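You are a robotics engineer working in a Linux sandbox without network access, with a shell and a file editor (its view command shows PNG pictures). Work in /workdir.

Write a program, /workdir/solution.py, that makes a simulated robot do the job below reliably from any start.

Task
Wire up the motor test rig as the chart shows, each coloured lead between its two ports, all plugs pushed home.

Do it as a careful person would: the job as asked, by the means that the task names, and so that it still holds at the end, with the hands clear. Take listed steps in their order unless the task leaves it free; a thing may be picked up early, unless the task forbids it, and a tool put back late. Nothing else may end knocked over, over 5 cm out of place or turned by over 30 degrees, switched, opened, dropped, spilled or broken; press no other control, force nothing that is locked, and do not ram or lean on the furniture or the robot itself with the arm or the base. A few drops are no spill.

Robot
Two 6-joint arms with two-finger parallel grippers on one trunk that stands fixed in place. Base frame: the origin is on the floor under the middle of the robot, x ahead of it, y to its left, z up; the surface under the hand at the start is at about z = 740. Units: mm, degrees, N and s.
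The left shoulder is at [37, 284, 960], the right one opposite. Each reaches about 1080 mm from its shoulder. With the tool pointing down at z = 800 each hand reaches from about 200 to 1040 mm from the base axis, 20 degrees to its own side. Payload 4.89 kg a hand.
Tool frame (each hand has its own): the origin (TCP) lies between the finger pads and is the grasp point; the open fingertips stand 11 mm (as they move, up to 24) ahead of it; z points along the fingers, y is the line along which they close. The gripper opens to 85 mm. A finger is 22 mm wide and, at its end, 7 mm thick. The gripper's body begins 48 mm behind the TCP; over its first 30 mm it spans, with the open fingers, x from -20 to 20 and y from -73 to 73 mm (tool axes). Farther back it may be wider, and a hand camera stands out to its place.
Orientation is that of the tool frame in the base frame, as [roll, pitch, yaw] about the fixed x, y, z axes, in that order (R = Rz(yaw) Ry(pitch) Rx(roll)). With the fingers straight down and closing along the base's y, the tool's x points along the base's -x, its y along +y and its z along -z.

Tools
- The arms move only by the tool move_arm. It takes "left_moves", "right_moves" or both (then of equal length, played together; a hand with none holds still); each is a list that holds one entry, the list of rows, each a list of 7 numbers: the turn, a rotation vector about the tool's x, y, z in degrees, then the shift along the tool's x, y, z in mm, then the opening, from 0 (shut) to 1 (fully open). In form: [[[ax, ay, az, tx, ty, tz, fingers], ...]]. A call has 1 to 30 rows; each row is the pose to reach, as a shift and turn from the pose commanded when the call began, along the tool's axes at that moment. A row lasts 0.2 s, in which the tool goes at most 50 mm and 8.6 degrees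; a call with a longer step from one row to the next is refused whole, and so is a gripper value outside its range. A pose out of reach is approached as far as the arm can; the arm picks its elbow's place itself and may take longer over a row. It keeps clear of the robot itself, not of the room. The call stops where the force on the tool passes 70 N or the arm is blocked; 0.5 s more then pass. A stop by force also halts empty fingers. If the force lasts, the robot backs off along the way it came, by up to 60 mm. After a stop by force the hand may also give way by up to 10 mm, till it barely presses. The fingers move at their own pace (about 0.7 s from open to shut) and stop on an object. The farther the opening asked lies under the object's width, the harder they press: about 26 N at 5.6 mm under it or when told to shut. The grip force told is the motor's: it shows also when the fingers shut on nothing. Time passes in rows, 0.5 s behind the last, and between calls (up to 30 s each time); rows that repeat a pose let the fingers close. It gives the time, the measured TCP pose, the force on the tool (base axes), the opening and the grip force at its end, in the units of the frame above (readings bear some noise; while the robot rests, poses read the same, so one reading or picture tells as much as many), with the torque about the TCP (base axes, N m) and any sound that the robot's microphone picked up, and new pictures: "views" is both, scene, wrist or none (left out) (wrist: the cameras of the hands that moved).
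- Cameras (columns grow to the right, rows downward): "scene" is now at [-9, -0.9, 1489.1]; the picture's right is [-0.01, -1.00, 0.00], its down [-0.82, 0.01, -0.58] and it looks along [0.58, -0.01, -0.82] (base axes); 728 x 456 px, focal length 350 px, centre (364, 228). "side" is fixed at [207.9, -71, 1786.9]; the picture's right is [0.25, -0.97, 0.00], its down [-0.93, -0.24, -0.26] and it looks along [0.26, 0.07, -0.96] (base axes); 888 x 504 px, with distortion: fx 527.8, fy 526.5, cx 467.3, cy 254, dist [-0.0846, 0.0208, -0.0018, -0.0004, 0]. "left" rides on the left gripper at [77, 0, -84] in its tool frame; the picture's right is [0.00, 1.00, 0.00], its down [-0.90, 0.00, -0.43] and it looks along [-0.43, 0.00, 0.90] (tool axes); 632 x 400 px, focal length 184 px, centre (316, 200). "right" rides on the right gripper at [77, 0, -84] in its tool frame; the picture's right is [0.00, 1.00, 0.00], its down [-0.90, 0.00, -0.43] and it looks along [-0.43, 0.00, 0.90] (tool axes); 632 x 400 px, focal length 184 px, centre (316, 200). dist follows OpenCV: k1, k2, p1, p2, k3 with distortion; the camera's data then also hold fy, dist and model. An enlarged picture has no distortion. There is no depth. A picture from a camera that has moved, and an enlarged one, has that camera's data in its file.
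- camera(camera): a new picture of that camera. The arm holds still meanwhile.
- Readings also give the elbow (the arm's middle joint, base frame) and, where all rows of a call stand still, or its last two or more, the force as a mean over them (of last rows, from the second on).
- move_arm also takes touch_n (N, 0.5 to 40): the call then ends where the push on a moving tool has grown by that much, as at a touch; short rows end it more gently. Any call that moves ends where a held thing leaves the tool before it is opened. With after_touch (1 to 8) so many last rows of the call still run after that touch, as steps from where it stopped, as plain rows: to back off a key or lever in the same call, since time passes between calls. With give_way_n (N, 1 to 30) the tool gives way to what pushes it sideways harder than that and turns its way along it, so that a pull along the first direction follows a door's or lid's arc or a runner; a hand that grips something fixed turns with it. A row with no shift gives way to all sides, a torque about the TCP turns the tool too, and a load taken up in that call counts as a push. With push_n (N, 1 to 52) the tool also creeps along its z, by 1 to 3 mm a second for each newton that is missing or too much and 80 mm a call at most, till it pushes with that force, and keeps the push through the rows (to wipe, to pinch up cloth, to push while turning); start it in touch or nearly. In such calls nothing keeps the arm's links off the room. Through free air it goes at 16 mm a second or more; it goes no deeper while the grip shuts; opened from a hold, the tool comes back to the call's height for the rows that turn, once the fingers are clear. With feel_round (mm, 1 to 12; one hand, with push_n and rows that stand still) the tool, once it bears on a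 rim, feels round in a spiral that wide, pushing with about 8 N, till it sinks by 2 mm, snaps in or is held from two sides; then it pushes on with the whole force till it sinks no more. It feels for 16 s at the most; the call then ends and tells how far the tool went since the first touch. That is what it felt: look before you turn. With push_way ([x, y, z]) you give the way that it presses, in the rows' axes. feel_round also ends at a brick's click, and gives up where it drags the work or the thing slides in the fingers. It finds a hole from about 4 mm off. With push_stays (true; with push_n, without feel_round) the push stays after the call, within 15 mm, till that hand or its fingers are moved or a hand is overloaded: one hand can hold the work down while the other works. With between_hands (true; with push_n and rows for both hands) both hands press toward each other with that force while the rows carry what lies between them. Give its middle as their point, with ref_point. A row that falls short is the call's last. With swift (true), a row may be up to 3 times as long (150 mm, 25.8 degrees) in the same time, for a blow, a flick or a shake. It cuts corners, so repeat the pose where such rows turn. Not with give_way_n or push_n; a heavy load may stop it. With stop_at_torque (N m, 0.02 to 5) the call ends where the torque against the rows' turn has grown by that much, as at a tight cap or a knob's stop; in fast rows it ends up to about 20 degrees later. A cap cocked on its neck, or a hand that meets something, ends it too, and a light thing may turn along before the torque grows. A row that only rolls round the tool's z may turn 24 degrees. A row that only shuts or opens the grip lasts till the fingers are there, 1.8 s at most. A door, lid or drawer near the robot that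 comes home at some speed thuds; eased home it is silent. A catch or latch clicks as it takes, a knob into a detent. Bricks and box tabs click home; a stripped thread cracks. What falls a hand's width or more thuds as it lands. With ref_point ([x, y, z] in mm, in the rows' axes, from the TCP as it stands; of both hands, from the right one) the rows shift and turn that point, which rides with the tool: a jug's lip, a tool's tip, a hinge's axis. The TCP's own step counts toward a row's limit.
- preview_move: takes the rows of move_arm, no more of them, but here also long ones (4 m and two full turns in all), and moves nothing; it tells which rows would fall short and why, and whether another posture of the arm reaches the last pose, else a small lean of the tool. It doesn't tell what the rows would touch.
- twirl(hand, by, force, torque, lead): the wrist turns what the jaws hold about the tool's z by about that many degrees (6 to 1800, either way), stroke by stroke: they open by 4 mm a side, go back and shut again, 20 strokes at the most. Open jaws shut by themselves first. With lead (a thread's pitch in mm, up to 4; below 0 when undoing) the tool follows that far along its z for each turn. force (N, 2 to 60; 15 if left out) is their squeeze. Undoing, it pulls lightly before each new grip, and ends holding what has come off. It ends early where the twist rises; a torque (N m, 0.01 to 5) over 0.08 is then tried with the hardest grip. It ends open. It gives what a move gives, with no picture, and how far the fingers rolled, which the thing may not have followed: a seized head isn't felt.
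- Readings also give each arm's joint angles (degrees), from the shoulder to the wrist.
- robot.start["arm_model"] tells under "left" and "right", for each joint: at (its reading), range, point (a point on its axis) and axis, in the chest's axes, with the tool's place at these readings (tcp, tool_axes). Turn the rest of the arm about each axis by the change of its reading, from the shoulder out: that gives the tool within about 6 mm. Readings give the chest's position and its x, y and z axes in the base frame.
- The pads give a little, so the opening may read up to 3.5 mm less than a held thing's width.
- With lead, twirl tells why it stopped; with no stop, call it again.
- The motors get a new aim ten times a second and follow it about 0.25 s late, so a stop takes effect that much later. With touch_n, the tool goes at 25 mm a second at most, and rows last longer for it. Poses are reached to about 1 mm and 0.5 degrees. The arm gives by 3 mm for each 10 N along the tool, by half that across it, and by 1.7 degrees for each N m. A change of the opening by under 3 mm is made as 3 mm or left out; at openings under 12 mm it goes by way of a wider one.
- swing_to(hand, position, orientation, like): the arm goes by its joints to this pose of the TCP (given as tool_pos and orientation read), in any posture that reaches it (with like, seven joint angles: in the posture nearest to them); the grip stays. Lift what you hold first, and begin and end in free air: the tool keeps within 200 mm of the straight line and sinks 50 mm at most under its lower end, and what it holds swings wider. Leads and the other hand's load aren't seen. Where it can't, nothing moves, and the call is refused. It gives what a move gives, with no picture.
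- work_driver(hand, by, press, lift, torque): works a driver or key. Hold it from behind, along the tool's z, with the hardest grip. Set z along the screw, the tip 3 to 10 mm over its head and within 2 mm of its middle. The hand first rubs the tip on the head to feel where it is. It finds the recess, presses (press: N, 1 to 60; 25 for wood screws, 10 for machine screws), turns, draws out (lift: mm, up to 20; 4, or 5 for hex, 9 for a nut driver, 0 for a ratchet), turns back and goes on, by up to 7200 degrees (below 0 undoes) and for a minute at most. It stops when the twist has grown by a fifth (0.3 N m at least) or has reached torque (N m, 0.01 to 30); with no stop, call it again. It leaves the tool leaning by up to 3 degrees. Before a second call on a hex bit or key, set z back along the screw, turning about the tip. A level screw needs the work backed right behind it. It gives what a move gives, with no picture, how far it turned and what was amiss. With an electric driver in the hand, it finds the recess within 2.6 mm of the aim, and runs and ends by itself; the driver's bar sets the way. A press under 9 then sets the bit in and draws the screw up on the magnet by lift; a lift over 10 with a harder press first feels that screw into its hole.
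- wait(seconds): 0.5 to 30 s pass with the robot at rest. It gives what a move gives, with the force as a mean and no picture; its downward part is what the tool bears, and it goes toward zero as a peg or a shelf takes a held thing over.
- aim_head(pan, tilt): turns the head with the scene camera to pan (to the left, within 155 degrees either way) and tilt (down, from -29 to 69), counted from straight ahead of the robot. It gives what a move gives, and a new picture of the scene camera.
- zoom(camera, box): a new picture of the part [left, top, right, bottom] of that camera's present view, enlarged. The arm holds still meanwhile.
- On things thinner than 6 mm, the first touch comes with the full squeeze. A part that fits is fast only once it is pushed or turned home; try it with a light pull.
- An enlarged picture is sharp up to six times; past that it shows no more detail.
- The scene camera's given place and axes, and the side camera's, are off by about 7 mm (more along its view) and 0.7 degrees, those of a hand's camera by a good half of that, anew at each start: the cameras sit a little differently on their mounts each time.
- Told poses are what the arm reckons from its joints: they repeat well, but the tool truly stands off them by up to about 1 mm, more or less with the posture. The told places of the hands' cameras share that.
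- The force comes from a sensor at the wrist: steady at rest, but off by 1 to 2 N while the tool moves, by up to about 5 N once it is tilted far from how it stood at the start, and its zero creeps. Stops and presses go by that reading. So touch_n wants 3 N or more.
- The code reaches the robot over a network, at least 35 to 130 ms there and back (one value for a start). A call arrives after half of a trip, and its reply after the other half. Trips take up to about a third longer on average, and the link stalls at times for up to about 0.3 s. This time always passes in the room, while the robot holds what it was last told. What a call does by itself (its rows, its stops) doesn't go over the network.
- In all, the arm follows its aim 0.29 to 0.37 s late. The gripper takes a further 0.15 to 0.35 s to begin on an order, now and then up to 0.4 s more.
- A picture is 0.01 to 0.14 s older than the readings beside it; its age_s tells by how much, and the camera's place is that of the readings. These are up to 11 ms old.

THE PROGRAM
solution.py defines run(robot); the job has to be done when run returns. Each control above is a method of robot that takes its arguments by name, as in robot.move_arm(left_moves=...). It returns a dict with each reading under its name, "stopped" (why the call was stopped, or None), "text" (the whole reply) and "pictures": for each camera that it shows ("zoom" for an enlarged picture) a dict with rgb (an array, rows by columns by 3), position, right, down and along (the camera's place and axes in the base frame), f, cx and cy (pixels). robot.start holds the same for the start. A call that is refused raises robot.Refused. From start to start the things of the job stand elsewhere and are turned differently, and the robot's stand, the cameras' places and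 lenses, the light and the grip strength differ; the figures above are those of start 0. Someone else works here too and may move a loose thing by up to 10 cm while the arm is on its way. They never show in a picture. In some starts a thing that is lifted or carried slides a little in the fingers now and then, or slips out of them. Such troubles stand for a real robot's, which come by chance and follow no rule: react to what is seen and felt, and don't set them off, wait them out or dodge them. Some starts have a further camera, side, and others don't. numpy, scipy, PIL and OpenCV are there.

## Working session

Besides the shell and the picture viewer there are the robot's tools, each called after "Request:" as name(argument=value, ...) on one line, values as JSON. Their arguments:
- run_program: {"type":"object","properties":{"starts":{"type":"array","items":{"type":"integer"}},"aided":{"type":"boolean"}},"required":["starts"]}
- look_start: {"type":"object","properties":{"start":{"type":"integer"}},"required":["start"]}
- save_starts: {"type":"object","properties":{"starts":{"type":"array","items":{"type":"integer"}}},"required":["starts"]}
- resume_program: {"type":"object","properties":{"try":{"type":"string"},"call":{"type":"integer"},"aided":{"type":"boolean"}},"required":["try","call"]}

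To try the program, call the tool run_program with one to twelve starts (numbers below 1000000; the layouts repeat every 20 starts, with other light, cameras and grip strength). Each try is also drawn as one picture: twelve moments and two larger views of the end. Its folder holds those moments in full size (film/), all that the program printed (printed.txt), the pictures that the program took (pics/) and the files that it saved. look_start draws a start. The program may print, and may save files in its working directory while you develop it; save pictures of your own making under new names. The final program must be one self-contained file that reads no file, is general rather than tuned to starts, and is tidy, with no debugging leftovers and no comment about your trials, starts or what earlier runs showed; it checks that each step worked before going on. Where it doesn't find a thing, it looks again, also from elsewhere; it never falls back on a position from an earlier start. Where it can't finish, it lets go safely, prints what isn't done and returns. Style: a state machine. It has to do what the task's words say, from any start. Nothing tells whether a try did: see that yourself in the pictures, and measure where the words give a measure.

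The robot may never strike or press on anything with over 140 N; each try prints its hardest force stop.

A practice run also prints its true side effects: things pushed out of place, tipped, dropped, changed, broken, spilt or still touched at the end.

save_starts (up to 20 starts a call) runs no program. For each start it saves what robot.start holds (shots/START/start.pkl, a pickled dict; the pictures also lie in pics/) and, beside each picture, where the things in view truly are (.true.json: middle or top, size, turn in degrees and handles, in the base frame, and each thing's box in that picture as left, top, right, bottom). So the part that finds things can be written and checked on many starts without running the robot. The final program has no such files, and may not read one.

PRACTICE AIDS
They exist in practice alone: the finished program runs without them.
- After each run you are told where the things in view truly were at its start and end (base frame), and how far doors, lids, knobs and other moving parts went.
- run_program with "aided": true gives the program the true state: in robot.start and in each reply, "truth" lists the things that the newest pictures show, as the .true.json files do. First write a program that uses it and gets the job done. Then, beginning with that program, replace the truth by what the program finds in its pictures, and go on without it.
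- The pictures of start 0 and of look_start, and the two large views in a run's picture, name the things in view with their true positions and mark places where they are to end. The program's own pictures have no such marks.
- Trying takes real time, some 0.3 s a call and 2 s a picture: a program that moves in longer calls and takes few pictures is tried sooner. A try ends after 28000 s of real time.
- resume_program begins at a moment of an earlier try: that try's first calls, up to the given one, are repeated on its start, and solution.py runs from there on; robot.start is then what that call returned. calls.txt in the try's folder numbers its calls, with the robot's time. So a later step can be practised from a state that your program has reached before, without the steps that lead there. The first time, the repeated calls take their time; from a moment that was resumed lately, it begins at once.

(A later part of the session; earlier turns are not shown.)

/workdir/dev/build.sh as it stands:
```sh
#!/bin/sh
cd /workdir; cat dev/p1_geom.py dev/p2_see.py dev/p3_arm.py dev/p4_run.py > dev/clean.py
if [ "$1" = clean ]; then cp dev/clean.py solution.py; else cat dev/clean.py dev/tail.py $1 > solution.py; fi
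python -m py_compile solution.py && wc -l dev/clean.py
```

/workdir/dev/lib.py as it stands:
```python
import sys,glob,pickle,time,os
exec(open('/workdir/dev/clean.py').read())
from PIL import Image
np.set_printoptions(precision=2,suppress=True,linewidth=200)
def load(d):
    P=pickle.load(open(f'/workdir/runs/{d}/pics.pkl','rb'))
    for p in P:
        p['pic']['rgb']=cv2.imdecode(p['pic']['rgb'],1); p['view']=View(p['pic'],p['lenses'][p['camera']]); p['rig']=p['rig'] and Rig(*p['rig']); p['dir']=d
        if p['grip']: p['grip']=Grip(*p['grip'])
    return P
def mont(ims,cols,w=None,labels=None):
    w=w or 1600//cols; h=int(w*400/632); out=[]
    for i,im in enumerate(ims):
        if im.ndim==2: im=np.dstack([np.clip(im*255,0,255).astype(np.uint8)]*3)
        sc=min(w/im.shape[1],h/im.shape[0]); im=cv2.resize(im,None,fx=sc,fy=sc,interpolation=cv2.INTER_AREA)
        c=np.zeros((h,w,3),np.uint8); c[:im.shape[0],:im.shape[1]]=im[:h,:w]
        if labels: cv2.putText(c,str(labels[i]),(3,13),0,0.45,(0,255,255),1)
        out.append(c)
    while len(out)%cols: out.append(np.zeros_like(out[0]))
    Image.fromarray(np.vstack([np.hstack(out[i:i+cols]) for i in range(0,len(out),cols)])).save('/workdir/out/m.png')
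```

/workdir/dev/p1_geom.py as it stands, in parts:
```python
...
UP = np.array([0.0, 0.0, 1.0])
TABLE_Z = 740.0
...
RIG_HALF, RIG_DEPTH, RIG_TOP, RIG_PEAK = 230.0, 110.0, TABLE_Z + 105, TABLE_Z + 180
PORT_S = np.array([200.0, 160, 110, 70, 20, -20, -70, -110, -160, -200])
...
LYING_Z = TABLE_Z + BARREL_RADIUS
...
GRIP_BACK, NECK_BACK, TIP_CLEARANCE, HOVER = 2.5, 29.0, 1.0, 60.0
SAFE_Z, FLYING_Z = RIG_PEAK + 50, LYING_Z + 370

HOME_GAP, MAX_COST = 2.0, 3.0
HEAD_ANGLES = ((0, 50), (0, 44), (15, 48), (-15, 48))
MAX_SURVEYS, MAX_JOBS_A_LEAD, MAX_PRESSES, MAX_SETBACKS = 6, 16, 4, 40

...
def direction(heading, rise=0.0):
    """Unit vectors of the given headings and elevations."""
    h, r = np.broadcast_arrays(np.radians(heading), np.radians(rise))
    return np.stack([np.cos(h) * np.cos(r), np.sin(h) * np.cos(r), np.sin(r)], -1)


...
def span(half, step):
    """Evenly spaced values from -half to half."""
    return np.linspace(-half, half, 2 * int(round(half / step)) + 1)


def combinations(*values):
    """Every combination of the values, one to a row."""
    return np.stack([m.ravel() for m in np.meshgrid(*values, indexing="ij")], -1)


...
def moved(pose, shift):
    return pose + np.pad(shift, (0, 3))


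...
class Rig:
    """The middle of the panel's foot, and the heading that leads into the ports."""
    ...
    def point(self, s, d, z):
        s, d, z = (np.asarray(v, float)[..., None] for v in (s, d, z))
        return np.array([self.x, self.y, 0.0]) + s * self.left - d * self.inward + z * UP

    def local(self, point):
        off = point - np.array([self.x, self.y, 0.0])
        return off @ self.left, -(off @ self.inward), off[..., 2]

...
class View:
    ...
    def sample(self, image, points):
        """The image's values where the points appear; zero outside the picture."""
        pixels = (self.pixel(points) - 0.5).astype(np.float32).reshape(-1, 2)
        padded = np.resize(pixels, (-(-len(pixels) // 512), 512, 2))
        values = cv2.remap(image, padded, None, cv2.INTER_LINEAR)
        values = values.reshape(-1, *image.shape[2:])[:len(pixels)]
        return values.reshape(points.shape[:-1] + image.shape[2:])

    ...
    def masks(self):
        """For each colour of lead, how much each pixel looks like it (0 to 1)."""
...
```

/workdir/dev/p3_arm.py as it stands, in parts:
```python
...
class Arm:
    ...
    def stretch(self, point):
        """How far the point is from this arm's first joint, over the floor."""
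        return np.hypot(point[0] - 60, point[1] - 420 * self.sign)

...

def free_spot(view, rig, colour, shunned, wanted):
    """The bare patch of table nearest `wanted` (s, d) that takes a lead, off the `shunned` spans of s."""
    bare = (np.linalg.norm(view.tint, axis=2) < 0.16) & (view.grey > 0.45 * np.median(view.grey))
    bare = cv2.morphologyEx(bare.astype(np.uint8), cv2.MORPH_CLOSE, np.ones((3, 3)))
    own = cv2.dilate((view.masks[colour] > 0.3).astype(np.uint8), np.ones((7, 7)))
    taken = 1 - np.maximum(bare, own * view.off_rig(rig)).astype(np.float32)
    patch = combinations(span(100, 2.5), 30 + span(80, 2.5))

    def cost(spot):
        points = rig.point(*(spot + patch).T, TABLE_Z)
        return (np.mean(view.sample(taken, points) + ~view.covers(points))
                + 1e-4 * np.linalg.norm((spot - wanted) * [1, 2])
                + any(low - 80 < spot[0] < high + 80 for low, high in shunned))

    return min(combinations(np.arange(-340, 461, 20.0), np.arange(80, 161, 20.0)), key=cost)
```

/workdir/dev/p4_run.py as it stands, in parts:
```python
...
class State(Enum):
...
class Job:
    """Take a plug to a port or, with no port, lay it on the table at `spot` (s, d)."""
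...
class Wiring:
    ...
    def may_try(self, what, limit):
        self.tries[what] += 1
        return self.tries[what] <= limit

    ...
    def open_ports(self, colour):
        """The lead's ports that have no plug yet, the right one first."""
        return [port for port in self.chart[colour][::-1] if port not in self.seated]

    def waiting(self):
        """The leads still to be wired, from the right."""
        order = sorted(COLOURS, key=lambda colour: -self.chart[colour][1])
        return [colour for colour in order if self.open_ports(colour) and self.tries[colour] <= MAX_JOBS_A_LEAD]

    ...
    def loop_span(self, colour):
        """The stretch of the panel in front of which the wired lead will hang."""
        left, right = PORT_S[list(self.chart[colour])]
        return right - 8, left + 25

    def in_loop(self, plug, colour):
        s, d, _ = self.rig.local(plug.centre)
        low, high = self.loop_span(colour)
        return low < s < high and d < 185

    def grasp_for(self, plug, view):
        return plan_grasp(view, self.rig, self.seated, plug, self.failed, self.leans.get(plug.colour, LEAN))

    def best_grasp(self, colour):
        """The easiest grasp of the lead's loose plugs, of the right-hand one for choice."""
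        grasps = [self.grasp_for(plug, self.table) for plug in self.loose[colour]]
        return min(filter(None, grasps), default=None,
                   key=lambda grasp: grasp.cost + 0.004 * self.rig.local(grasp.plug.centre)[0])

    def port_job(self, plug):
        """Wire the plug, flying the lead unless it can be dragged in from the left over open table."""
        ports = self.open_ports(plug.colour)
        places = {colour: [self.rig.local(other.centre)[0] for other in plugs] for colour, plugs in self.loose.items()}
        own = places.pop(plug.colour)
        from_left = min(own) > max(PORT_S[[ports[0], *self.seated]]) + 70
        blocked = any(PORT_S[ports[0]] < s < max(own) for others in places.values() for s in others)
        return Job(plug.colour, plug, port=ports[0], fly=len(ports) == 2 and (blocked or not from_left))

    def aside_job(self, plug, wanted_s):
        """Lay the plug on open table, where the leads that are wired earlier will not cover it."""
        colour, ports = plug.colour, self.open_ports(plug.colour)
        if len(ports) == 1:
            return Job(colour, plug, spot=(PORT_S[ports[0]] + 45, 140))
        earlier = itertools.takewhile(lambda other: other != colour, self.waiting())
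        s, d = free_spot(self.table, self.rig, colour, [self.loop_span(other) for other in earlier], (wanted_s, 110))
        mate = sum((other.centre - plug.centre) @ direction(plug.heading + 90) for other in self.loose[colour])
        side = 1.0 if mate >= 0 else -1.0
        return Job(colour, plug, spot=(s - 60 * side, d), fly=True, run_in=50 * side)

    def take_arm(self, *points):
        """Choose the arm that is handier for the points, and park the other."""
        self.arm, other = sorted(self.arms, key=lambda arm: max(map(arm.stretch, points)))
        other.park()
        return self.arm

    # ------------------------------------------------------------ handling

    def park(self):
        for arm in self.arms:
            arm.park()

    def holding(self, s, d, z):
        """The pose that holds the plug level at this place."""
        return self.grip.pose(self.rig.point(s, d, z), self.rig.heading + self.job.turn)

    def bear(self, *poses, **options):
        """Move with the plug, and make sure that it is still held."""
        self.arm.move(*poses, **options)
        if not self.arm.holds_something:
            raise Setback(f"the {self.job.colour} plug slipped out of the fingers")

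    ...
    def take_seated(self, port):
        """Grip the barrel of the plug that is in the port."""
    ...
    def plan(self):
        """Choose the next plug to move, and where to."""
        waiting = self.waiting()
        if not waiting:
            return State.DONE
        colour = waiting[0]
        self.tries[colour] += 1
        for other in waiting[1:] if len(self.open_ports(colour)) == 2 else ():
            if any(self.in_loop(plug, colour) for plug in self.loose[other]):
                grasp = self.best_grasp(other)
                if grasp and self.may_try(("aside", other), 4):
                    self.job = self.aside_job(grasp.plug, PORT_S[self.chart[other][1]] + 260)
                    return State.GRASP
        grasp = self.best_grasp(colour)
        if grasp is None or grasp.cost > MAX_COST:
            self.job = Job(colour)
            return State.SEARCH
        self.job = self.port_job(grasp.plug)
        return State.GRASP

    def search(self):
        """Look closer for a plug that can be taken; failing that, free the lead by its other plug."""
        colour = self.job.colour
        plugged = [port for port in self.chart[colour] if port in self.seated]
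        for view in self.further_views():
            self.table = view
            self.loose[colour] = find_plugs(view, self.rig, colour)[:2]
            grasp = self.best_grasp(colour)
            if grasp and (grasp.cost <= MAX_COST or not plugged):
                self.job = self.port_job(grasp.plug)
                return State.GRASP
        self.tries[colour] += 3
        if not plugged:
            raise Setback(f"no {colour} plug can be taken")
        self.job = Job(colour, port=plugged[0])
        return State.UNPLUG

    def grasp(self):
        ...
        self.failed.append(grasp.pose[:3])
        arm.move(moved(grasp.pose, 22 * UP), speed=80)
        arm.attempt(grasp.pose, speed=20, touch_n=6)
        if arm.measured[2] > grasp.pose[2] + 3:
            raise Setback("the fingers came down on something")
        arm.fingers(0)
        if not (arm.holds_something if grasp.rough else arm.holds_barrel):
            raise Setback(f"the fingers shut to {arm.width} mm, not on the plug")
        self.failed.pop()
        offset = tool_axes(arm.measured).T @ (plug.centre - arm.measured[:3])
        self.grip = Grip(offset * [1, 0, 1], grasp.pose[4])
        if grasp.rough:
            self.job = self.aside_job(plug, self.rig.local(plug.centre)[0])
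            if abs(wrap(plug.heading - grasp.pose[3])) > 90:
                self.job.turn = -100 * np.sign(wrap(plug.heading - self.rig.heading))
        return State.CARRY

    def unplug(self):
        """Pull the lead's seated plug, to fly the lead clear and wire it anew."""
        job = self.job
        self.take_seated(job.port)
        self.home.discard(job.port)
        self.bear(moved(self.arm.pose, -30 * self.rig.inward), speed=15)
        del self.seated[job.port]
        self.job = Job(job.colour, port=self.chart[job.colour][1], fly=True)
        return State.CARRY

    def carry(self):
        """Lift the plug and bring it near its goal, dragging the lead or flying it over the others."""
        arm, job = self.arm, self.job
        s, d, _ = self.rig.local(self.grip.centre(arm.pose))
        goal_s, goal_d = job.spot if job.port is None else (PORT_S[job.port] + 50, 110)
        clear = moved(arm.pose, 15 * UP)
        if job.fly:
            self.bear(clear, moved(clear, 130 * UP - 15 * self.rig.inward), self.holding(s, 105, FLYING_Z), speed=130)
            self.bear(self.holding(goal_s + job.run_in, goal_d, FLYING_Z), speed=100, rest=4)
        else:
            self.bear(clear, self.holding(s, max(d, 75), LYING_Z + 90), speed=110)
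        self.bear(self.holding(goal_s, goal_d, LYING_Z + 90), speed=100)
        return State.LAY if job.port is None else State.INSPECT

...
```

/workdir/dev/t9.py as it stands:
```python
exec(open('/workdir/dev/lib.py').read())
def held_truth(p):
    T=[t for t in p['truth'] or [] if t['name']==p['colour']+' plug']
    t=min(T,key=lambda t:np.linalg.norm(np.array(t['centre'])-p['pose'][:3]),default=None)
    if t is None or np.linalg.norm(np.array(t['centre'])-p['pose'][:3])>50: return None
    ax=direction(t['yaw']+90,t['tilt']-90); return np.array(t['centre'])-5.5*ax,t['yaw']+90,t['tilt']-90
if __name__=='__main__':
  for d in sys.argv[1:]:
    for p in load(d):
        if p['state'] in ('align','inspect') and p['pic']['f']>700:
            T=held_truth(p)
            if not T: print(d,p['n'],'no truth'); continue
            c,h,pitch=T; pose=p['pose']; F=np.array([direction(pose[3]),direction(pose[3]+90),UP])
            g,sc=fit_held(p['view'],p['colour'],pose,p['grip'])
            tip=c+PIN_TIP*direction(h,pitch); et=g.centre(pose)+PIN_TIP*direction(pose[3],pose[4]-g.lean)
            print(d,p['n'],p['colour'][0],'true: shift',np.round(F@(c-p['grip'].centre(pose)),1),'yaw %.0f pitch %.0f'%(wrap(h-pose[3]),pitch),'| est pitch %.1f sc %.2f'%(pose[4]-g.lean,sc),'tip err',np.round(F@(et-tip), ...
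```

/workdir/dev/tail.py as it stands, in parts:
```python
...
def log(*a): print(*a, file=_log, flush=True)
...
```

```bash
cd /workdir && python - <<'EOF'
def sub(p,a,b,n=1):
    s=open(p).read(); assert s.count(a)>=1,(p,a); open(p,'w').write(s.replace(a,b))
def between(p,a,b,new):
    s=open(p).read(); i=s.index(a); j=s.index(b,i); open(p,'w').write(s[:i]+new+s[j:])
P1,P2,P3,P4=('dev/p1_geom.py','dev/p2_see.py','dev/p3_arm.py','dev/p4_run.py')
sub(P1,"SAFE_Z, FLYING_Z = RIG_PEAK + 50, LYING_Z + 370\n","SAFE_Z, FLYING_Z = RIG_PEAK + 50, LYING_Z + 370\nREACH, FLYING_REACH = 860.0, 800.0\n")
sub(P1,"MAX_PRESSES, MAX_SETBACKS = 6, 16, 4, 40","MAX_PRESSES, MAX_SETBACKS = 6, 24, 4, 60")
sub(P3,'''def free_spot(view, rig, colour, shunned, wanted):
    """The bare patch of table nearest `wanted` (s, d) that takes a lead, off the `shunned` spans of s."""''','''def free_spot(view, rig, colour, wanted, allowed):
    """The allowed spot (s, d) nearest `wanted` that has bare table enough for a lead."""''')
sub(P3,'''                + 1e-4 * np.linalg.norm((spot - wanted) * [1, 2])
                + any(low - 80 < spot[0] < high + 80 for low, high in shunned))
''','''                + 1e-4 * np.linalg.norm((spot - wanted) * [1, 2]) + (not allowed(*spot)))
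''')
between(P4,"    def in_loop(self","    def grasp_for",'''    def in_loop(self, plug, colour):
        s, d, _ = self.rig.local(plug.centre)
        low, high = self.loop_span(colour)
        return low < s < high and d < 185

    def leads_on(self, points, but):
        """The unwired leads, save one, that lie on this stretch of table (points 2 mm apart)."""
        return [colour for colour in self.waiting() if colour != but and len(self.open_ports(colour)) == 2
                and np.sum(self.table.sample(self.table.masks[colour], points) > 0.5) > 10]

''')
between(P4,"    def port_job(self","    def take_arm",'''    def port_job(self, plug):
        """Wire the plug, flying the lead unless it can be dragged in from the left over open table."""
        ports = self.open_ports(plug.colour)
        places = [self.rig.local(other.centre)[0] for other in self.loose[plug.colour]]
        path = combinations(np.arange(PORT_S[ports[0]], max(places) + 8, 2), np.arange(50, 240, 2))
        drag = len(ports) == 1 or (min(places) > max(PORT_S[[ports[0], *self.seated]]) + 70
                                   and not self.leads_on(self.rig.point(*path.T, TABLE_Z), plug.colour))
        return Job(plug.colour, plug, port=ports[0], fly=not drag)

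    def aside_job(self, plug, wanted_s):
        """Lay the plug on open table, where the leads that are wired earlier will not cover it."""
        colour, ports = plug.colour, self.open_ports(plug.colour)
        if len(ports) == 1:
            return Job(colour, plug, spot=(PORT_S[ports[0]] + 45, 120))
        spans = [self.loop_span(other) for other in itertools.takewhile(lambda c: c != colour, self.waiting())]

        def allowed(s, d):
            ends = plug.centre, self.rig.point(s, d, 0)
            return (any(max(map(arm.stretch, ends)) < REACH for arm in self.arms)
                    and not any(low - 80 < s < high + 80 for low, high in spans))

        s, d = free_spot(self.table, self.rig, colour, (wanted_s, 110), allowed)
        mate = sum((other.centre - plug.centre) @ direction(plug.heading + 90) for other in self.loose[colour])
        side = 1.0 if mate >= 0 else -1.0
        return Job(colour, plug, spot=(s - 60 * side, d), fly=True, run_in=50 * side)

    def clearing_job(self, colours):
        """Move one of these leads out of the way, the last to be wired first."""
        for colour in colours[::-1]:
            grasp = self.best_grasp(colour)
            if grasp and self.may_try(("aside", colour), 5):
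                return self.aside_job(grasp.plug, PORT_S[self.chart[colour][1]] + 260)
        return None

''')
between(P4,"        self.tries[colour] += 1\n        for other","    def search(self)",'''        started = len(self.open_ports(colour)) == 1
        grasp = self.best_grasp(colour)
        in_the_way = [other for other in waiting[1:]
                      if not started and any(self.in_loop(plug, colour) for plug in self.loose[other])]
        if grasp and grasp.cost > 0.6:
            around = grasp.plug.centre + combinations(span(26, 2), span(26, 2), [-3])
            in_the_way += self.leads_on(around, colour)
        self.job = self.clearing_job(in_the_way)
        if self.job:
            return State.GRASP
        self.tries[colour] += 1
        self.job = Job(colour)
        if started and self.tries[colour] % JOBS_BEFORE_UNPLUGGING == 0:
            return State.UNPLUG
        if grasp is None or grasp.cost > MAX_COST:
            return State.SEARCH
        self.job = self.port_job(grasp.plug)
        return State.GRASP

''')
sub(P1,"HOME_GAP, MAX_COST = 2.0, 3.0","HOME_GAP, MAX_COST, JOBS_BEFORE_UNPLUGGING = 2.0, 3.0, 8")
sub(P4,"        plugged = [port for port in self.chart[colour] if port in self.seated]\n","        plugged = len(self.open_ports(colour)) == 1\n")
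sub(P4,"        self.job = Job(colour, port=plugged[0])\n","")
sub(P4,'''        job = self.job
        self.take_seated(job.port)
''','''        job = self.job
        job.port = next(port for port in self.chart[job.colour] if port in self.seated)
        self.take_seated(job.port)
''')
sub(P4,"        self.failed.pop()\n","        self.failed.clear()\n")
between(P4,"        if job.fly:\n","        else:\n            self.bear(clear, self.holding(s, max",'''        if job.fly:
            self.bear(clear, moved(clear, 130 * UP - 15 * self.rig.inward), self.aloft(s, 105), speed=130)
            self.bear(self.aloft(goal_s + job.run_in, goal_d), speed=100, rest=4)
''')
sub(P4,'''    def bear(self''','''    def aloft(self, s, d):
        """The pose in which the lead hangs free over this place, or as near it as the arm reaches."""
        poses = [self.holding(s + shift * self.arm.sign, d, FLYING_Z) for shift in range(0, 300, 10)]
        return next((pose for pose in poses if self.arm.stretch(pose) < FLYING_REACH), poses[-1])

    def bear(self''')
EOF
dev/build.sh
```

```text
1199 dev/clean.py
```

Request:
run_program(starts=[6,15,19,12,13,11], aided=true)

```text
start 6: the program ran to its end; ended at 442 s after 261 calls; force stops 0; side effects: none; picture: runs/014_start6/film.png
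truly, at the start (base frame, mm): yellow test lead middle [385.0, -170.0, 743.0]; yellow plug middle [483.0, -138.0, 747.0], turned -86.0 degrees; yellow plug middle [486.0, -188.0, 747.0], turned -86.0 degrees; red test lead middle [382.0, 52.0, 745.0]; red plug middle [444.0, 133.0, 747.0], turned -50.0 degrees; red plug middle [472.0, 100.0, 747.0], turned -49.0 degrees; green test lead middle [417.0, -358.0, 743.0]; green plug middle [483.0, -279.0, 747.0], turned -54.0 degrees; green plug middle [512.0, -320.0, 747.0], turned -54.0 degrees; blue test lead middle [344.0, 27.0, 744.0]; blue plug middle [444.0, 52.0, 747.0], turned -88.0 degrees; blue plug middle [441.0, -13.0, 747.0], turned -101.0 degrees; white test lead middle [394.0, -61.0, 743.0]; white plug middle [494.0, -39.0, 747.0], turned -92.0 degrees; white plug middle [492.0, -89.0, 747.0], turned -92.0 degrees; motor test rig middle [634.0, -40.0, 830.0], turned -84.0 degrees
truly, at the end (base frame, mm): yellow test lead middle [457.0, 91.0, 761.0]; yellow plug middle [546.0, 151.0, 782.0], turned -84.0 degrees; yellow plug middle [556.0, 62.0, 782.0], turned -84.0 degrees; red test lead middle [467.0, 30.0, 761.0]; red plug middle [550.0, 111.0, 782.0], turned -84.0 degrees; red plug middle [566.0, -28.0, 782.0], turned -84.0 degrees; green test lead middle [478.0, -61.0, 760.0]; green plug middle [560.0, 22.0, 782.0], turned -84.0 degrees; green plug middle [575.0, -117.0, 782.0], turned -84.0 degrees; blue test lead middle [488.0, -151.0, 761.0]; blue plug middle [570.0, -68.0, 782.0], turned -84.0 degrees; blue plug middle [585.0, -207.0, 782.0], turned -84.0 degrees; white test lead middle [490.0, -214.0, 761.0]; white plug middle [580.0, -157.0, 782.0], turned -84.0 degrees; white plug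 middle [589.0, -246.0, 782.0], turned -84.0 degrees
All five leads are wired and pushed home.

start 15: the program ran to its end; ended at 589 s after 333 calls; force stops 0; side effects: none; picture: runs/014_start15/film.png
truly, at the start (base frame, mm): yellow test lead middle [402.0, -84.0, 746.0]; yellow plug middle [490.0, -47.0, 748.0], turned 119.0 degrees; yellow plug middle [500.0, -97.0, 747.0], turned 78.0 degrees; red test lead middle [381.0, 279.0, 743.0]; red plug middle [483.0, 290.0, 747.0], turned -98.0 degrees; red plug middle [476.0, 240.0, 747.0], turned -98.0 degrees; green test lead middle [443.0, -183.0, 743.0]; green plug middle [544.0, -194.0, 747.0], turned -108.0 degrees; green plug middle [527.0, -240.0, 747.0], turned -111.0 degrees; blue test lead middle [412.0, 118.0, 744.0]; blue plug middle [512.0, 169.0, 747.0], turned -72.0 degrees; blue plug middle [504.0, 109.0, 747.0], turned -74.0 degrees; white test lead middle [445.0, 55.0, 744.0]; white plug middle [541.0, 39.0, 747.0], turned -116.0 degrees; white plug middle [533.0, 1.0, 747.0], turned -110.0 degrees; motor test rig middle [681.0, 44.0, 830.0], turned -81.0 degrees
truly, at the end (base frame, mm): yellow test lead middle [498.0, 169.0, 764.0]; yellow plug middle [598.0, 142.0, 782.0], turned 99.0 degrees; yellow plug middle [584.0, 231.0, 782.0], turned 99.0 degrees; red test lead middle [511.0, 106.0, 762.0]; red plug middle [590.0, 192.0, 782.0], turned -81.0 degrees; red plug middle [612.0, 54.0, 782.0], turned -81.0 degrees; green test lead middle [526.0, 16.0, 760.0]; green plug middle [604.0, 103.0, 782.0], turned -81.0 degrees; green plug middle [626.0, -35.0, 782.0], turned -81.0 degrees; blue test lead middle [544.0, -65.0, 769.0]; blue plug middle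 [640.0, -124.0, 782.0], turned -81.0 degrees; blue plug middle [618.0, 14.0, 782.0], turned 93.0 degrees; white test lead middle [547.0, -138.0, 761.0]; white plug middle [632.0, -75.0, 782.0], turned -81.0 degrees; white plug middle [646.0, -164.0, 782.0], turned -81.0 degrees
GRASP: the fingers came down on something
GRASP: the fingers came down on something
GRASP: the fingers came down on something
INSERT: the yellow plug did not snap home
All five leads are wired and pushed home.

start 19: the program ran to its end; ended at 547 s after 338 calls; force stops 0; side effects: none; picture: runs/014_start19/film.png
truly, at the start (base frame, mm): yellow test lead middle [447.0, -76.0, 743.0]; yellow plug middle [547.0, -53.0, 747.0], turned -91.0 degrees; yellow plug middle [546.0, -103.0, 747.0], turned -91.0 degrees; red test lead middle [440.0, 239.0, 744.0]; red plug middle [512.0, 313.0, 747.0], turned -58.0 degrees; red plug middle [539.0, 268.0, 747.0], turned -58.0 degrees; green test lead middle [543.0, -217.0, 743.0]; green plug middle [645.0, -226.0, 747.0], turned -110.0 degrees; green plug middle [628.0, -273.0, 747.0], turned -110.0 degrees; blue test lead middle [446.0, 195.0, 744.0]; blue plug middle [546.0, 177.0, 747.0], turned -111.0 degrees; blue plug middle [534.0, 148.0, 747.0], turned -105.0 degrees; white test lead middle [419.0, 14.0, 743.0]; white plug middle [519.0, 38.0, 747.0], turned -91.0 degrees; white plug middle [518.0, -12.0, 747.0], turned -91.0 degrees; motor test rig middle [685.0, 65.0, 830.0], turned -86.0 degrees
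truly, at the end (base frame, mm): yellow test lead middle [514.0, 200.0, 761.0]; yellow plug middle [604.0, 259.0, 782.0], turned -86.0 degrees; yellow plug middle [611.0, 169.0, 782.0], turned -86.0 degrees; red test lead middle [523.0, 135.0, 761.0]; red plug middle [607.0, 219.0, 782.0], turned -86.0 degrees; red plug middle [617.0, 80.0, 782.0], turned -86.0 degrees; green test lead middle [529.0, 47.0, 763.0]; green plug middle [614.0, 129.0, 782.0], turned -86.0 degrees; green plug middle [624.0, -10.0, 782.0], turned -86.0 degrees; blue test lead middle [535.0, -30.0, 763.0]; blue plug middle [621.0, 40.0, 782.0], turned -86.0 degrees; blue plug middle [631.0, -100.0, 782.0], turned -86.0 degrees; white test lead middle [536.0, -105.0, 761.0]; white plug middle [627.0, -50.0, 782.0], turned -86.0 degrees; white plug middle [634.0, -140.0, 782.0], turned -86.0 degrees
GRASP: the fingers came down on something
GRASP: the fingers came down on something
GRASP: the fingers came down on something
GRASP: the fingers came down on something
All five leads are wired and pushed home.

start 12: the program ran to its end; ended at 421 s after 260 calls; force stops 0; side effects: none; picture: runs/014_start12/film.png
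truly, at the start (base frame, mm): yellow test lead middle [546.0, -110.0, 743.0]; yellow plug middle [643.0, -70.0, 747.0], turned -77.0 degrees; yellow plug middle [645.0, -116.0, 747.0], turned -79.0 degrees; red test lead middle [548.0, 243.0, 743.0]; red plug middle [618.0, 318.0, 747.0], turned -57.0 degrees; red plug middle [645.0, 276.0, 747.0], turned -57.0 degrees; green test lead middle [526.0, -203.0, 743.0]; green plug middle [620.0, -175.0, 747.0], turned -87.0 degrees; green plug middle [629.0, -217.0, 747.0], turned -86.0 degrees; blue test lead middle [526.0, 152.0, 743.0]; blue plug middle [626.0, 136.0, 747.0], turned -113.0 degrees; blue plug middle [607.0, 90.0, 747.0], turned -113.0 degrees; white test lead middle [539.0, 18.0, 743.0]; white plug middle [638.0, 41.0, 747.0], turned -91.0 degrees; white plug middle [637.0, -9.0, 747.0], turned -91.0 degrees; motor test rig middle [795.0, 36.0, 830.0], turned -93.0 degrees
truly, at the end (base frame, mm): yellow test lead middle [642.0, 194.0, 761.0]; yellow plug middle [740.0, 240.0, 782.0], turned -93.0 degrees; yellow plug middle [735.0, 150.0, 782.0], turned -93.0 degrees; red test lead middle [642.0, 133.0, 762.0]; red plug middle [738.0, 200.0, 782.0], turned -93.0 degrees; red plug middle [729.0, 60.0, 782.0], turned -93.0 degrees; green test lead middle [637.0, 42.0, 761.0]; green plug middle [732.0, 110.0, 782.0], turned -93.0 degrees; green plug middle [724.0, -29.0, 782.0], turned -94.0 degrees; blue test lead middle [632.0, -47.0, 762.0]; blue plug middle [727.0, 20.0, 782.0], turned -93.0 degrees; blue plug middle [719.0, -119.0, 782.0], turned -94.0 degrees; white test lead middle [624.0, -112.0, 762.0]; white plug middle [722.0, -69.0, 782.0], turned -93.0 degrees; white plug middle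 [716.0, -159.0, 782.0], turned -93.0 degrees
All five leads are wired and pushed home.

start 13: the program ran to its end; ended at 423 s after 259 calls; force stops 0; side effects: none; picture: runs/014_start13/film.png
truly, at the start (base frame, mm): yellow test lead middle [368.0, -164.0, 743.0]; yellow plug middle [471.0, -156.0, 747.0], turned -99.0 degrees; yellow plug middle [463.0, -205.0, 747.0], turned -99.0 degrees; red test lead middle [348.0, 179.0, 743.0]; red plug middle [448.0, 200.0, 747.0], turned -92.0 degrees; red plug middle [447.0, 150.0, 747.0], turned -92.0 degrees; green test lead middle [471.0, -388.0, 743.0]; green plug middle [537.0, -310.0, 747.0], turned -54.0 degrees; green plug middle [566.0, -350.0, 747.0], turned -54.0 degrees; blue test lead middle [380.0, 6.0, 743.0]; blue plug middle [475.0, 44.0, 747.0], turned -83.0 degrees; blue plug middle [481.0, -6.0, 747.0], turned -83.0 degrees; white test lead middle [385.0, -97.0, 743.0]; white plug middle [479.0, -57.0, 747.0], turned -81.0 degrees; white plug middle [486.0, -106.0, 747.0], turned -81.0 degrees; motor test rig middle [631.0, -56.0, 830.0], turned -81.0 degrees
truly, at the end (base frame, mm): yellow test lead middle [448.0, 66.0, 761.0]; yellow plug middle [534.0, 131.0, 782.0], turned -81.0 degrees; yellow plug middle [548.0, 42.0, 782.0], turned -81.0 degrees; red test lead middle [461.0, 6.0, 762.0]; red plug middle [540.0, 92.0, 782.0], turned -81.0 degrees; red plug middle [562.0, -46.0, 782.0], turned -81.0 degrees; green test lead middle [476.0, -84.0, 761.0]; green plug middle [554.0, 3.0, 782.0], turned -81.0 degrees; green plug middle [576.0, -135.0, 782.0], turned -81.0 degrees; blue test lead middle [490.0, -173.0, 762.0]; blue plug middle [568.0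, -86.0, 782.0], turned -81.0 degrees; blue plug middle [590.0, -224.0, 782.0], turned -81.0 degrees; white test lead middle [496.0, -237.0, 761.0]; white plug middle [582.0, -175.0, 782.0], turned -81.0 degrees; white plug middle [596.0, -264.0, 782.0], turned -81.0 degrees
All five leads are wired and pushed home.

start 11: the program ran to its end; ended at 436 s after 259 calls; force stops 0; side effects: none; picture: runs/014_start11/film.png
truly, at the start (base frame, mm): yellow test lead middle [411.0, -67.0, 743.0]; yellow plug middle [513.0, -55.0, 747.0], turned -97.0 degrees; yellow plug middle [506.0, -105.0, 747.0], turned -97.0 degrees; red test lead middle [337.0, 211.0, 743.0]; red plug middle [437.0, 234.0, 747.0], turned -91.0 degrees; red plug middle [437.0, 184.0, 747.0], turned -91.0 degrees; green test lead middle [484.0, -261.0, 743.0]; green plug middle [570.0, -207.0, 747.0], turned -72.0 degrees; green plug middle [586.0, -255.0, 747.0], turned -72.0 degrees; blue test lead middle [399.0, 88.0, 743.0]; blue plug middle [489.0, 135.0, 747.0], turned -77.0 degrees; blue plug middle [501.0, 86.0, 747.0], turned -77.0 degrees; white test lead middle [408.0, 0.0, 743.0]; white plug middle [507.0, 28.0, 747.0], turned -88.0 degrees; white plug middle [508.0, -22.0, 747.0], turned -88.0 degrees; motor test rig middle [683.0, 61.0, 830.0], turned -83.0 degrees
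truly, at the end (base frame, mm): yellow test lead middle [506.0, 196.0, 771.0]; yellow plug middle [603.0, 162.0, 782.0], turned -83.0 degrees; yellow plug middle [592.0, 251.0, 782.0], turned 121.0 degrees; red test lead middle [515.0, 128.0, 762.0]; red plug middle [597.0, 211.0, 782.0], turned -83.0 degrees; red plug middle [614.0, 73.0, 782.0], turned -83.0 degrees; green test lead middle [528.0, 37.0, 761.0]; green plug middle [608.0, 122.0, 782.0], turned -83.0 degrees; green plug middle [625.0, -17.0, 782.0], turned -83.0 degrees; blue test lead middle [538.0, -51.0, 762.0]; blue plug middle [619.0, 33.0, 782.0], turned -83.0 degrees; blue plug middle [636.0, -106.0, 782.0], turned -83.0 degrees; white test lead middle [542.0, -116.0, 762.0]; white plug middle [630.0, -56.0, 782.0], turned -83.0 degrees; white plug middle [641.0, -146.0, 782.0], turned -83.0 degrees
All five leads are wired and pushed home.
```

```bash
cd /workdir
cat > dev/sum.py <<'EOF'
# end state from the truth of the last picture (aided runs)
exec(open('/workdir/dev/lib.py').read())
CH={'yellow':(0,2),'red':(1,4),'green':(3,6),'blue':(5,8),'white':(7,9)}
for d in sys.argv[1:]:
    p=pickle.load(open(f'/workdir/runs/{d}/pics.pkl','rb'))[-1]; rig=Rig(*p['rig']); out={}
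    for t in p['truth']:
        if t['name'].endswith('plug'):
            s,dd,z=rig.local(np.array(t['centre'])); k=min(CH[t['name'].split()[0]],key=lambda k:abs(PORT_S[k]-s))
            out[k]=f"{s-PORT_S[k]:.0f},{dd:.1f},{z:.0f},{t['tilt']}"
    print(d,*[out.get(k) for k in range(10)])
EOF
python dev/sum.py 014_start11 014_start15 014_start19; cat > dev/story.sh <<'EOF'
grep -v "^  #" /workdir/runs/$1/log.txt | grep -E "  rig|job|SETB|^(LAY|PRESS|UNPLUG|SEARCH)|held" | sed 's/array//; s/np.float64//g; s/|0\.[0-9]*//g; s/rig \[[^]]*\]//' | cut -c1-170
EOF
sh dev/story.sh 014_start15 | grep -v held; echo; sh dev/story.sh 014_start19 | grep -v held
```

```text
014_start11 -0,9.8,782,90 -1,9.9,782,90 -0,10.2,782,90 -0,10.4,782,90 0,10.6,782,90 -0,10.8,782,90 -0,11.2,782,90 0,11.2,782,90 -0,11.6,782,90 -0,11.7,782,90
014_start15 -1,10.2,782,89 -0,10.5,782,90 -1,10.5,782,90 -0,10.7,782,90 0,10.6,782,90 -0,11.0,782,90 0,10.8,782,90 -0,11.2,782,90 -0,11.1,782,90 -1,11.5,782,90
014_start19 -1,11.2,782,90 -1,11.3,782,90 -1,11.0,782,90 -1,11.0,782,90 -0,11.7,782,90 -0,10.7,782,90 -0,11.5,782,90 -0,11.5,782,91 -1,11.3,782,90 -1,11.3,782,90
    r(226,120,-17) r(274,105,-17) g(-255,144,-30) g(-212,120,-27) b(91,114,7) b(149,96,9) y(-110,150,-22) y(-63,151,18) w(19,85,-34) w(-18,99,-29)
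   job yellow None ((360.0), (100.0)) fly [-110.   149.8  746.5]
LAY
    r(273,106,-11) r(226,120,-17) g(-255,144,-30) g(-212,120,-27) b(91,114,7) b(149,96,9) y(341,72,28) y(364,100,1) w(19,85,-34) w(-18,99,-29)
   job white 9 None fly [-17.6  99.1 746.5]
    r(273,106,-11) r(226,120,-17) g(-255,144,-29) g(-212,120,-26) b(-20,200,128) b(-3,172,84) y(341,72,28) y(364,100,-0) w(-182,26,-32)
   job white 7 None  [-181.6   26.   746.5]
LAY
    r(273,106,-11) r(226,120,-17) g(-255,144,-30) g(-213,120,-23) b(-11,173,89) b(-24,194,120) y(341,72,28) y(364,100,1) w(-40,112,30)
   job white 7 None  [-40.1 112.  746.5]
    r(273,106,-11) r(226,120,-17) g(-255,144,-30) g(-213,120,-23) b(-11,173,89) b(-24,194,120) y(341,72,28) y(364,100,1)
   job blue 8 None fly [-10.5 172.6 746.5]
SETBACK the fingers came down on something
    r(273,106,-12) r(226,120,-17) g(-255,144,-30) g(-213,120,-23) b(-11,172,89) b(-25,196,124) y(341,72,28) y(364,100,-0)
   job blue 8 None fly [-10.8 172.4 746.5]
SETBACK the fingers came down on something
    r(273,106,-12) r(226,120,-17) g(-255,144,-30) g(-213,120,-23) b(-11,172,88) b(-26,197,125) y(341,72,28) y(364,100,-0)
   job blue 8 None fly [-26.4 197.2 746.5]
SETBACK the fingers came down on something
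    r(273,106,-12) r(226,120,-17) g(-255,144,-30) g(-213,120,-23) b(-10,172,88) b(-26,197,126) y(341,72,28) y(364,100,-0)
   job blue 8 None fly [-10.4 172.1 746.5]
    r(273,105,-11) r(226,120,-17) g(-255,144,-30) g(-213,120,-25) b(-53,107,69) y(341,72,28) y(364,99,1)
   job blue 5 None  [-53.2 106.8 746.5]
    r(226,120,-17) r(273,105,-11) g(-255,144,-30) g(-213,120,-25) y(341,72,28) y(364,100,1)
   job green 6 None fly [-254.7  143.7  746.5]
    r(273,106,-11) r(226,120,-17) g(60,64,37) y(341,72,28) y(364,100,1)
   job green 3 None  [ 59.6  64.  746.5]
    r(226,120,-17) r(273,105,-11) y(341,72,28) y(364,100,-0)
   job red 4 None  [226.1 119.7 746.5]
    r(198,125,71) y(341,72,28)
   job red 1 None  [198.1 125.5 746.5]
    y(341,72,28)
   job yellow 2 None  [341.1  71.6 746.5]
SETBACK the yellow plug did not snap home
LAY
    y(291,132,31) y(137,128,-14)
   job yellow 2 None fly [137.2 128.1 746.5]
    y(258,139,64)
   job yellow 0 None  [258.  138.5 746.5]
   
   job yellow 0 None  [258.  138.5 746.5]

    r(212,79,28) r(259,102,28) g(-332,30,-24) g(-286,10,-23) b(124,78,-24) b(96,92,-18) y(-107,95,-5) y(-157,100,-5) w(-64,120,-5) w(-14,115,-5)
   job yellow None ((320.0), (100.0)) fly [-156.6  100.2  746.5]
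LAY
    r(212,79,28) r(259,102,28) g(-332,30,-24) g(-286,9,-24) b(124,78,-24) b(96,93,-18) y(450,175,56) y(320,101,5) w(-64,120,-5) w(-14,116,-5)
   job white 9 None  [-63.6 120.1 746.5]
    r(212,79,28) r(259,102,28) g(-332,30,-24) g(-286,9,-24) b(124,78,-24) b(96,93,-18) y(450,175,56) y(320,101,5) w(-34,109,64)
   job white 7 None  [-34.  109.3 746.5]
    r(212,79,28) r(259,102,28) g(-332,30,-24) g(-286,9,-24) b(124,78,-24) b(96,92,-18) y(450,175,56) y(320,101,5)
   job blue 8 None  [ 95.9  92.3 746.5]
    r(121,159,82) r(111,111,83) g(-332,30,-24) g(-286,10,-23) b(72,74,64) y(450,175,56) y(320,101,5)
   job blue 5 None  [ 71.8  73.8 746.5]
    r(99,159,84) r(90,110,85) g(-332,30,-24) g(-286,9,-24) y(450,175,56) y(320,101,5)
   job red None ((140.0), (100.0)) fly [ 90.2 110.1 746.5]
LAY
    r(152,95,7) r(133,95,-17) g(-332,30,-24) g(-286,9,-23) y(450,175,56) y(320,101,5)
   job green 6 None fly [-331.5   29.8  746.5]
    r(152,92,4) r(133,95,-18) g(109,170,87) y(450,175,56) y(320,101,5)
   job green 3 None  [109.3 169.7 746.5]
    r(152,92,4) r(133,95,-18) y(450,175,56) y(320,101,5)
   job red 4 None fly [132.8  95.2 746.5]
SETBACK the fingers came down on something
    r(132,96,-20) r(152,92,5) y(450,175,56) y(320,101,5)
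   job red 4 None fly [152.1  92.2 746.5]
SETBACK the fingers came down on something
    r(132,96,-20) r(152,92,5) y(450,175,56) y(320,101,5)
   job red 4 None fly [132.   96.2 746.5]
SETBACK the fingers came down on something
    r(153,92,6) r(132,96,-21) y(450,175,56) y(320,101,5)
   job red 4 None fly [132.3  96.4 746.5]
LAY
    r(93,115,-17) r(117,114,20) y(449,175,56) y(320,101,5)
   job red 4 None fly [ 93.2 115.3 746.5]
SETBACK the fingers came down on something
    r(94,117,-19) r(123,118,26) y(450,175,56) y(320,101,5)
   job red 4 None fly [123.4 118.3 746.5]
    r(178,171,75) y(450,175,56) y(320,101,5)
   job red 1 None  [177.9 171.  746.5]
    y(450,175,56) y(320,101,5)
   job yellow 2 None  [319.6 100.7 746.5]
    y(313,166,87)
   job yellow 0 None  [313.5 165.6 746.5]
   
   job yellow 0 None  [313.5 165.6 746.5]
```

```bash
cd /workdir && cat > dev/looks.py <<'EOF'
# looks.py COLS dir...: table pictures, plus the hover picture before each failed grasp
exec(open('/workdir/dev/lib.py').read())
ims=[];lab=[]
for d in sys.argv[2:]:
    d,_,r=d.partition(':'); lo,hi=map(int,r.split('-')) if r else (0,9999)
    P=load(d); last=None
    for i,p in enumerate(P):
        if not lo<=p['n']<=hi: continue
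        if p['state']=='look': ims.append(p['pic']['rgb'][30:330,60:]); lab.append(f"{d[4:]} {p['n']}")
        elif p['state']=='grasp' and i+1<len(P) and P[i+1]['state']=='look' and P[i+1]['n']-p['n']<10: ims.append(p['pic']['rgb']); lab.append(f"hover {p['n']}")
mont(ims,int(sys.argv[1]),labels=lab)
EOF
python dev/looks.py 5 014_start15:0-200 014_start19:0-215
```

```text
(no output)
```

View /workdir/out/m.png

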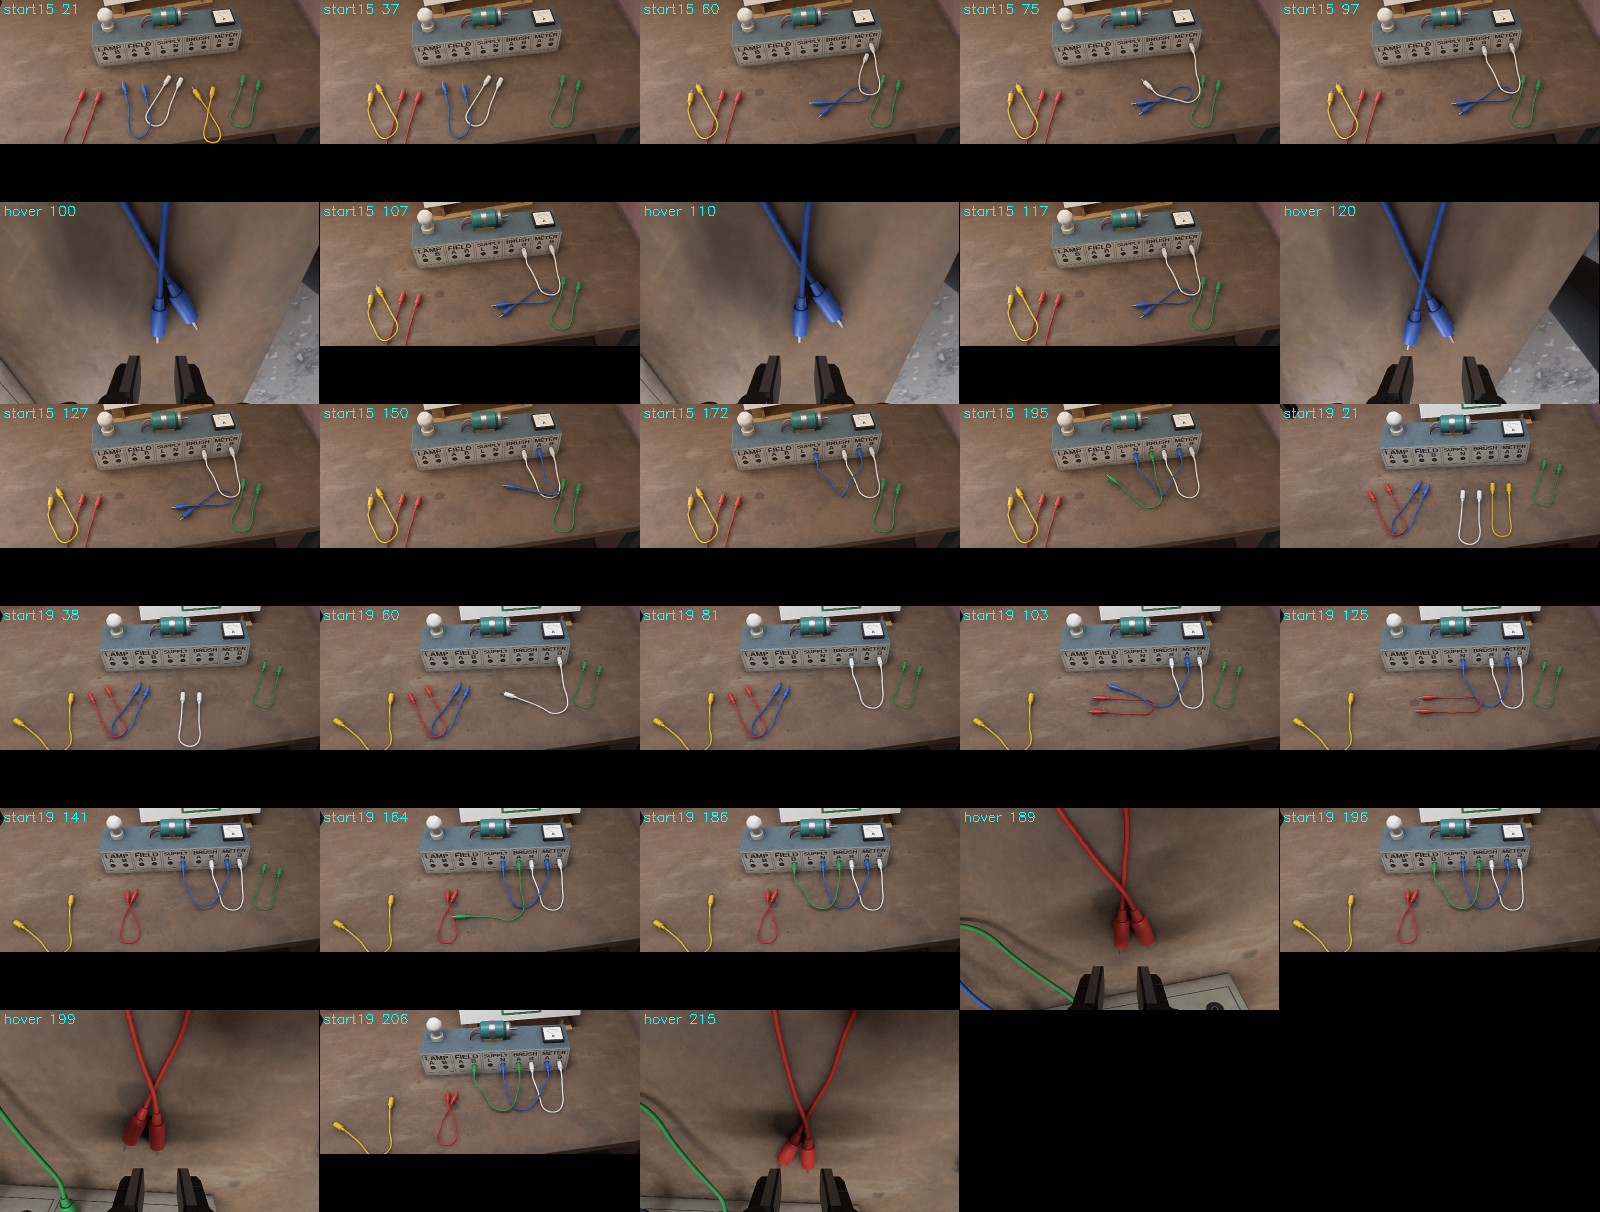

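```bash
cd /workdir && grep -B26 -A9 "did not snap" runs/014_start15/log.txt | cut -c1-170; python dev/t9.py 014_start15 | tail -4; grep -h "push (" runs/01[34]_start*/log.txt | awk '{printf "%s%s ", $5,($6=="snap"?"*":"")} END{print ""}' | sed -E 's/[678]\.[0-9] 1[3-6]\.[0-9]\* /./g'
```

```text
  #265 t=471.5 l n=1  [338.9  77.9 827.2] F [0.3, -0.9, -0.4] w 26.4 0.0  
  #266 t=472.9 l n=3  [338.8  76.9 788.5] F [0.2, -0.3, -0.1] w 26.4 0.0  
  #267 t=474.9 l n=6 {'touch_n': 6} [338.3  77.7 766.8] F [0.4, -0.5, -0.1] w 26.4 0.2  
  #268 t=477.0 l n=4  [338.4  77.7 766.8] F [0.1, -0.6, 0.3] w 13.6 32.4  
   grip [-2.6  0.  21.7] 15.0
CARRY
  #269 t=478.8 l n=5  [341.8  84.2 857.4] F [0.0, -0.5, -1.6] w 13.6 32.2  
  #270 t=481.8 l n=10  [160.1 118.  855.8] F [0.3, -0.6, -1.3] w 13.6 31.5  
INSPECT
  #271 t=483.2 l n=3  [159.8 133.1 812.3] F [0.4, -0.3, -0.2] w 13.6 32.1  
  #272 zoom left
   held [-2.   0.2 21.4] 14.5 score 0.87
   grip [-2.   0.2 21.4] 14.5
ALIGN
  #273 t=485.6 l n=6  [139.4  54.5 882. ] F [0.0, -0.9, -1.2] w 13.6 32.1  
  #274 zoom left
   hole off [0.2 0.  0. ]
INSERT
  #275 t=488.1 l n=8  [110.3  43.3 802.6] F [0.0, -0.7, -0.2] w 13.6 32.2  
  #276 t=489.1 l n=1  [110.2  43.3 801.5] F [0.2, -0.9, -0.1] w 13.6 31.8  
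  #277 t=491.5 l n=8 {'touch_n': 10} [109.9  28.9 801.4] F [-3.4, -2.9, -2.0] w 13.6 32.0  
   push (9, 10) depth 7.3 
  #278 t=493.5 l n=7 {'touch_n': 24} [109.9  24.3 801.3] F [3.6, -1.8, -1.0] w 13.6 31.9 stopped in row 7 (left hand): the force on the tool changed by as much as was ask
   push (20.0, 24) depth 11.7 
  #279 t=495.3 l n=5 {'touch_n': 32} [109.8  23.8 801.5] F [-21.3, -5.6, 4.0] w 13.6 31.9  
   push (21.0, 32) depth 12.1 
SETBACK the yellow plug did not snap home
RECOVER
  #280 t=498.1 l n=10  [110.6  73.4 801.1] F [0.7, -0.3, -0.6] w 13.6 32.1  
  #281 t=499.9 l n=5  [139.7 136.6 821.9] F [0.7, -0.9, -0.8] w 13.6 31.6  
LAY
  #282 t=501.3 l n=3  [139.7 137.4 784.9] F [0.7, -0.5, -0.1] w 13.6 31.8  
  #283 t=503.1 l n=5 {'touch_n': 5} [139.7 137.3 767.9] F [0.2, -1.0, -0.4] w 13.6 32.1  
  #284 t=505.1 l n=4  [139.8 137.2 767.9] F [0.1, -0.6, -0.1] w 22.4 0.0  
  #285 t=506.9 l n=5  [139.7 137.3 827.9] F [-0.1, -0.4, -0.6] w 22.4 0.1  
LOOK
014_start15 250 r true: shift [-2.8  0.2  0.3] yaw 0 pitch -1 | est pitch -0.9 sc 0.87 tip err [ 1.7 -0.3  0. ]
014_start15 272 y true: shift [ 8.6 -0.5 -0. ] yaw 180 pitch 0 | est pitch 0.3 sc 0.87 tip err [48.7  0.6  0.3]
014_start15 299 y true: shift [ 9.6 -0.6  0.3] yaw 180 pitch 0 | est pitch -0.2 sc 0.85 tip err [48.9  0.7 -0.4]
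014_start15 321 y true: shift [8.7 0.  1. ] yaw 180 pitch 1 | est pitch 0.9 sc 0.86 tip err [49.1  0.1 -0.8]
...................................................1.2 13.9* ............-1.1 11.9* .......................................6.7 12.4* ............7.3 11.7 12.1 ............1.1 13.5* ....5.9 15.1* ....
```

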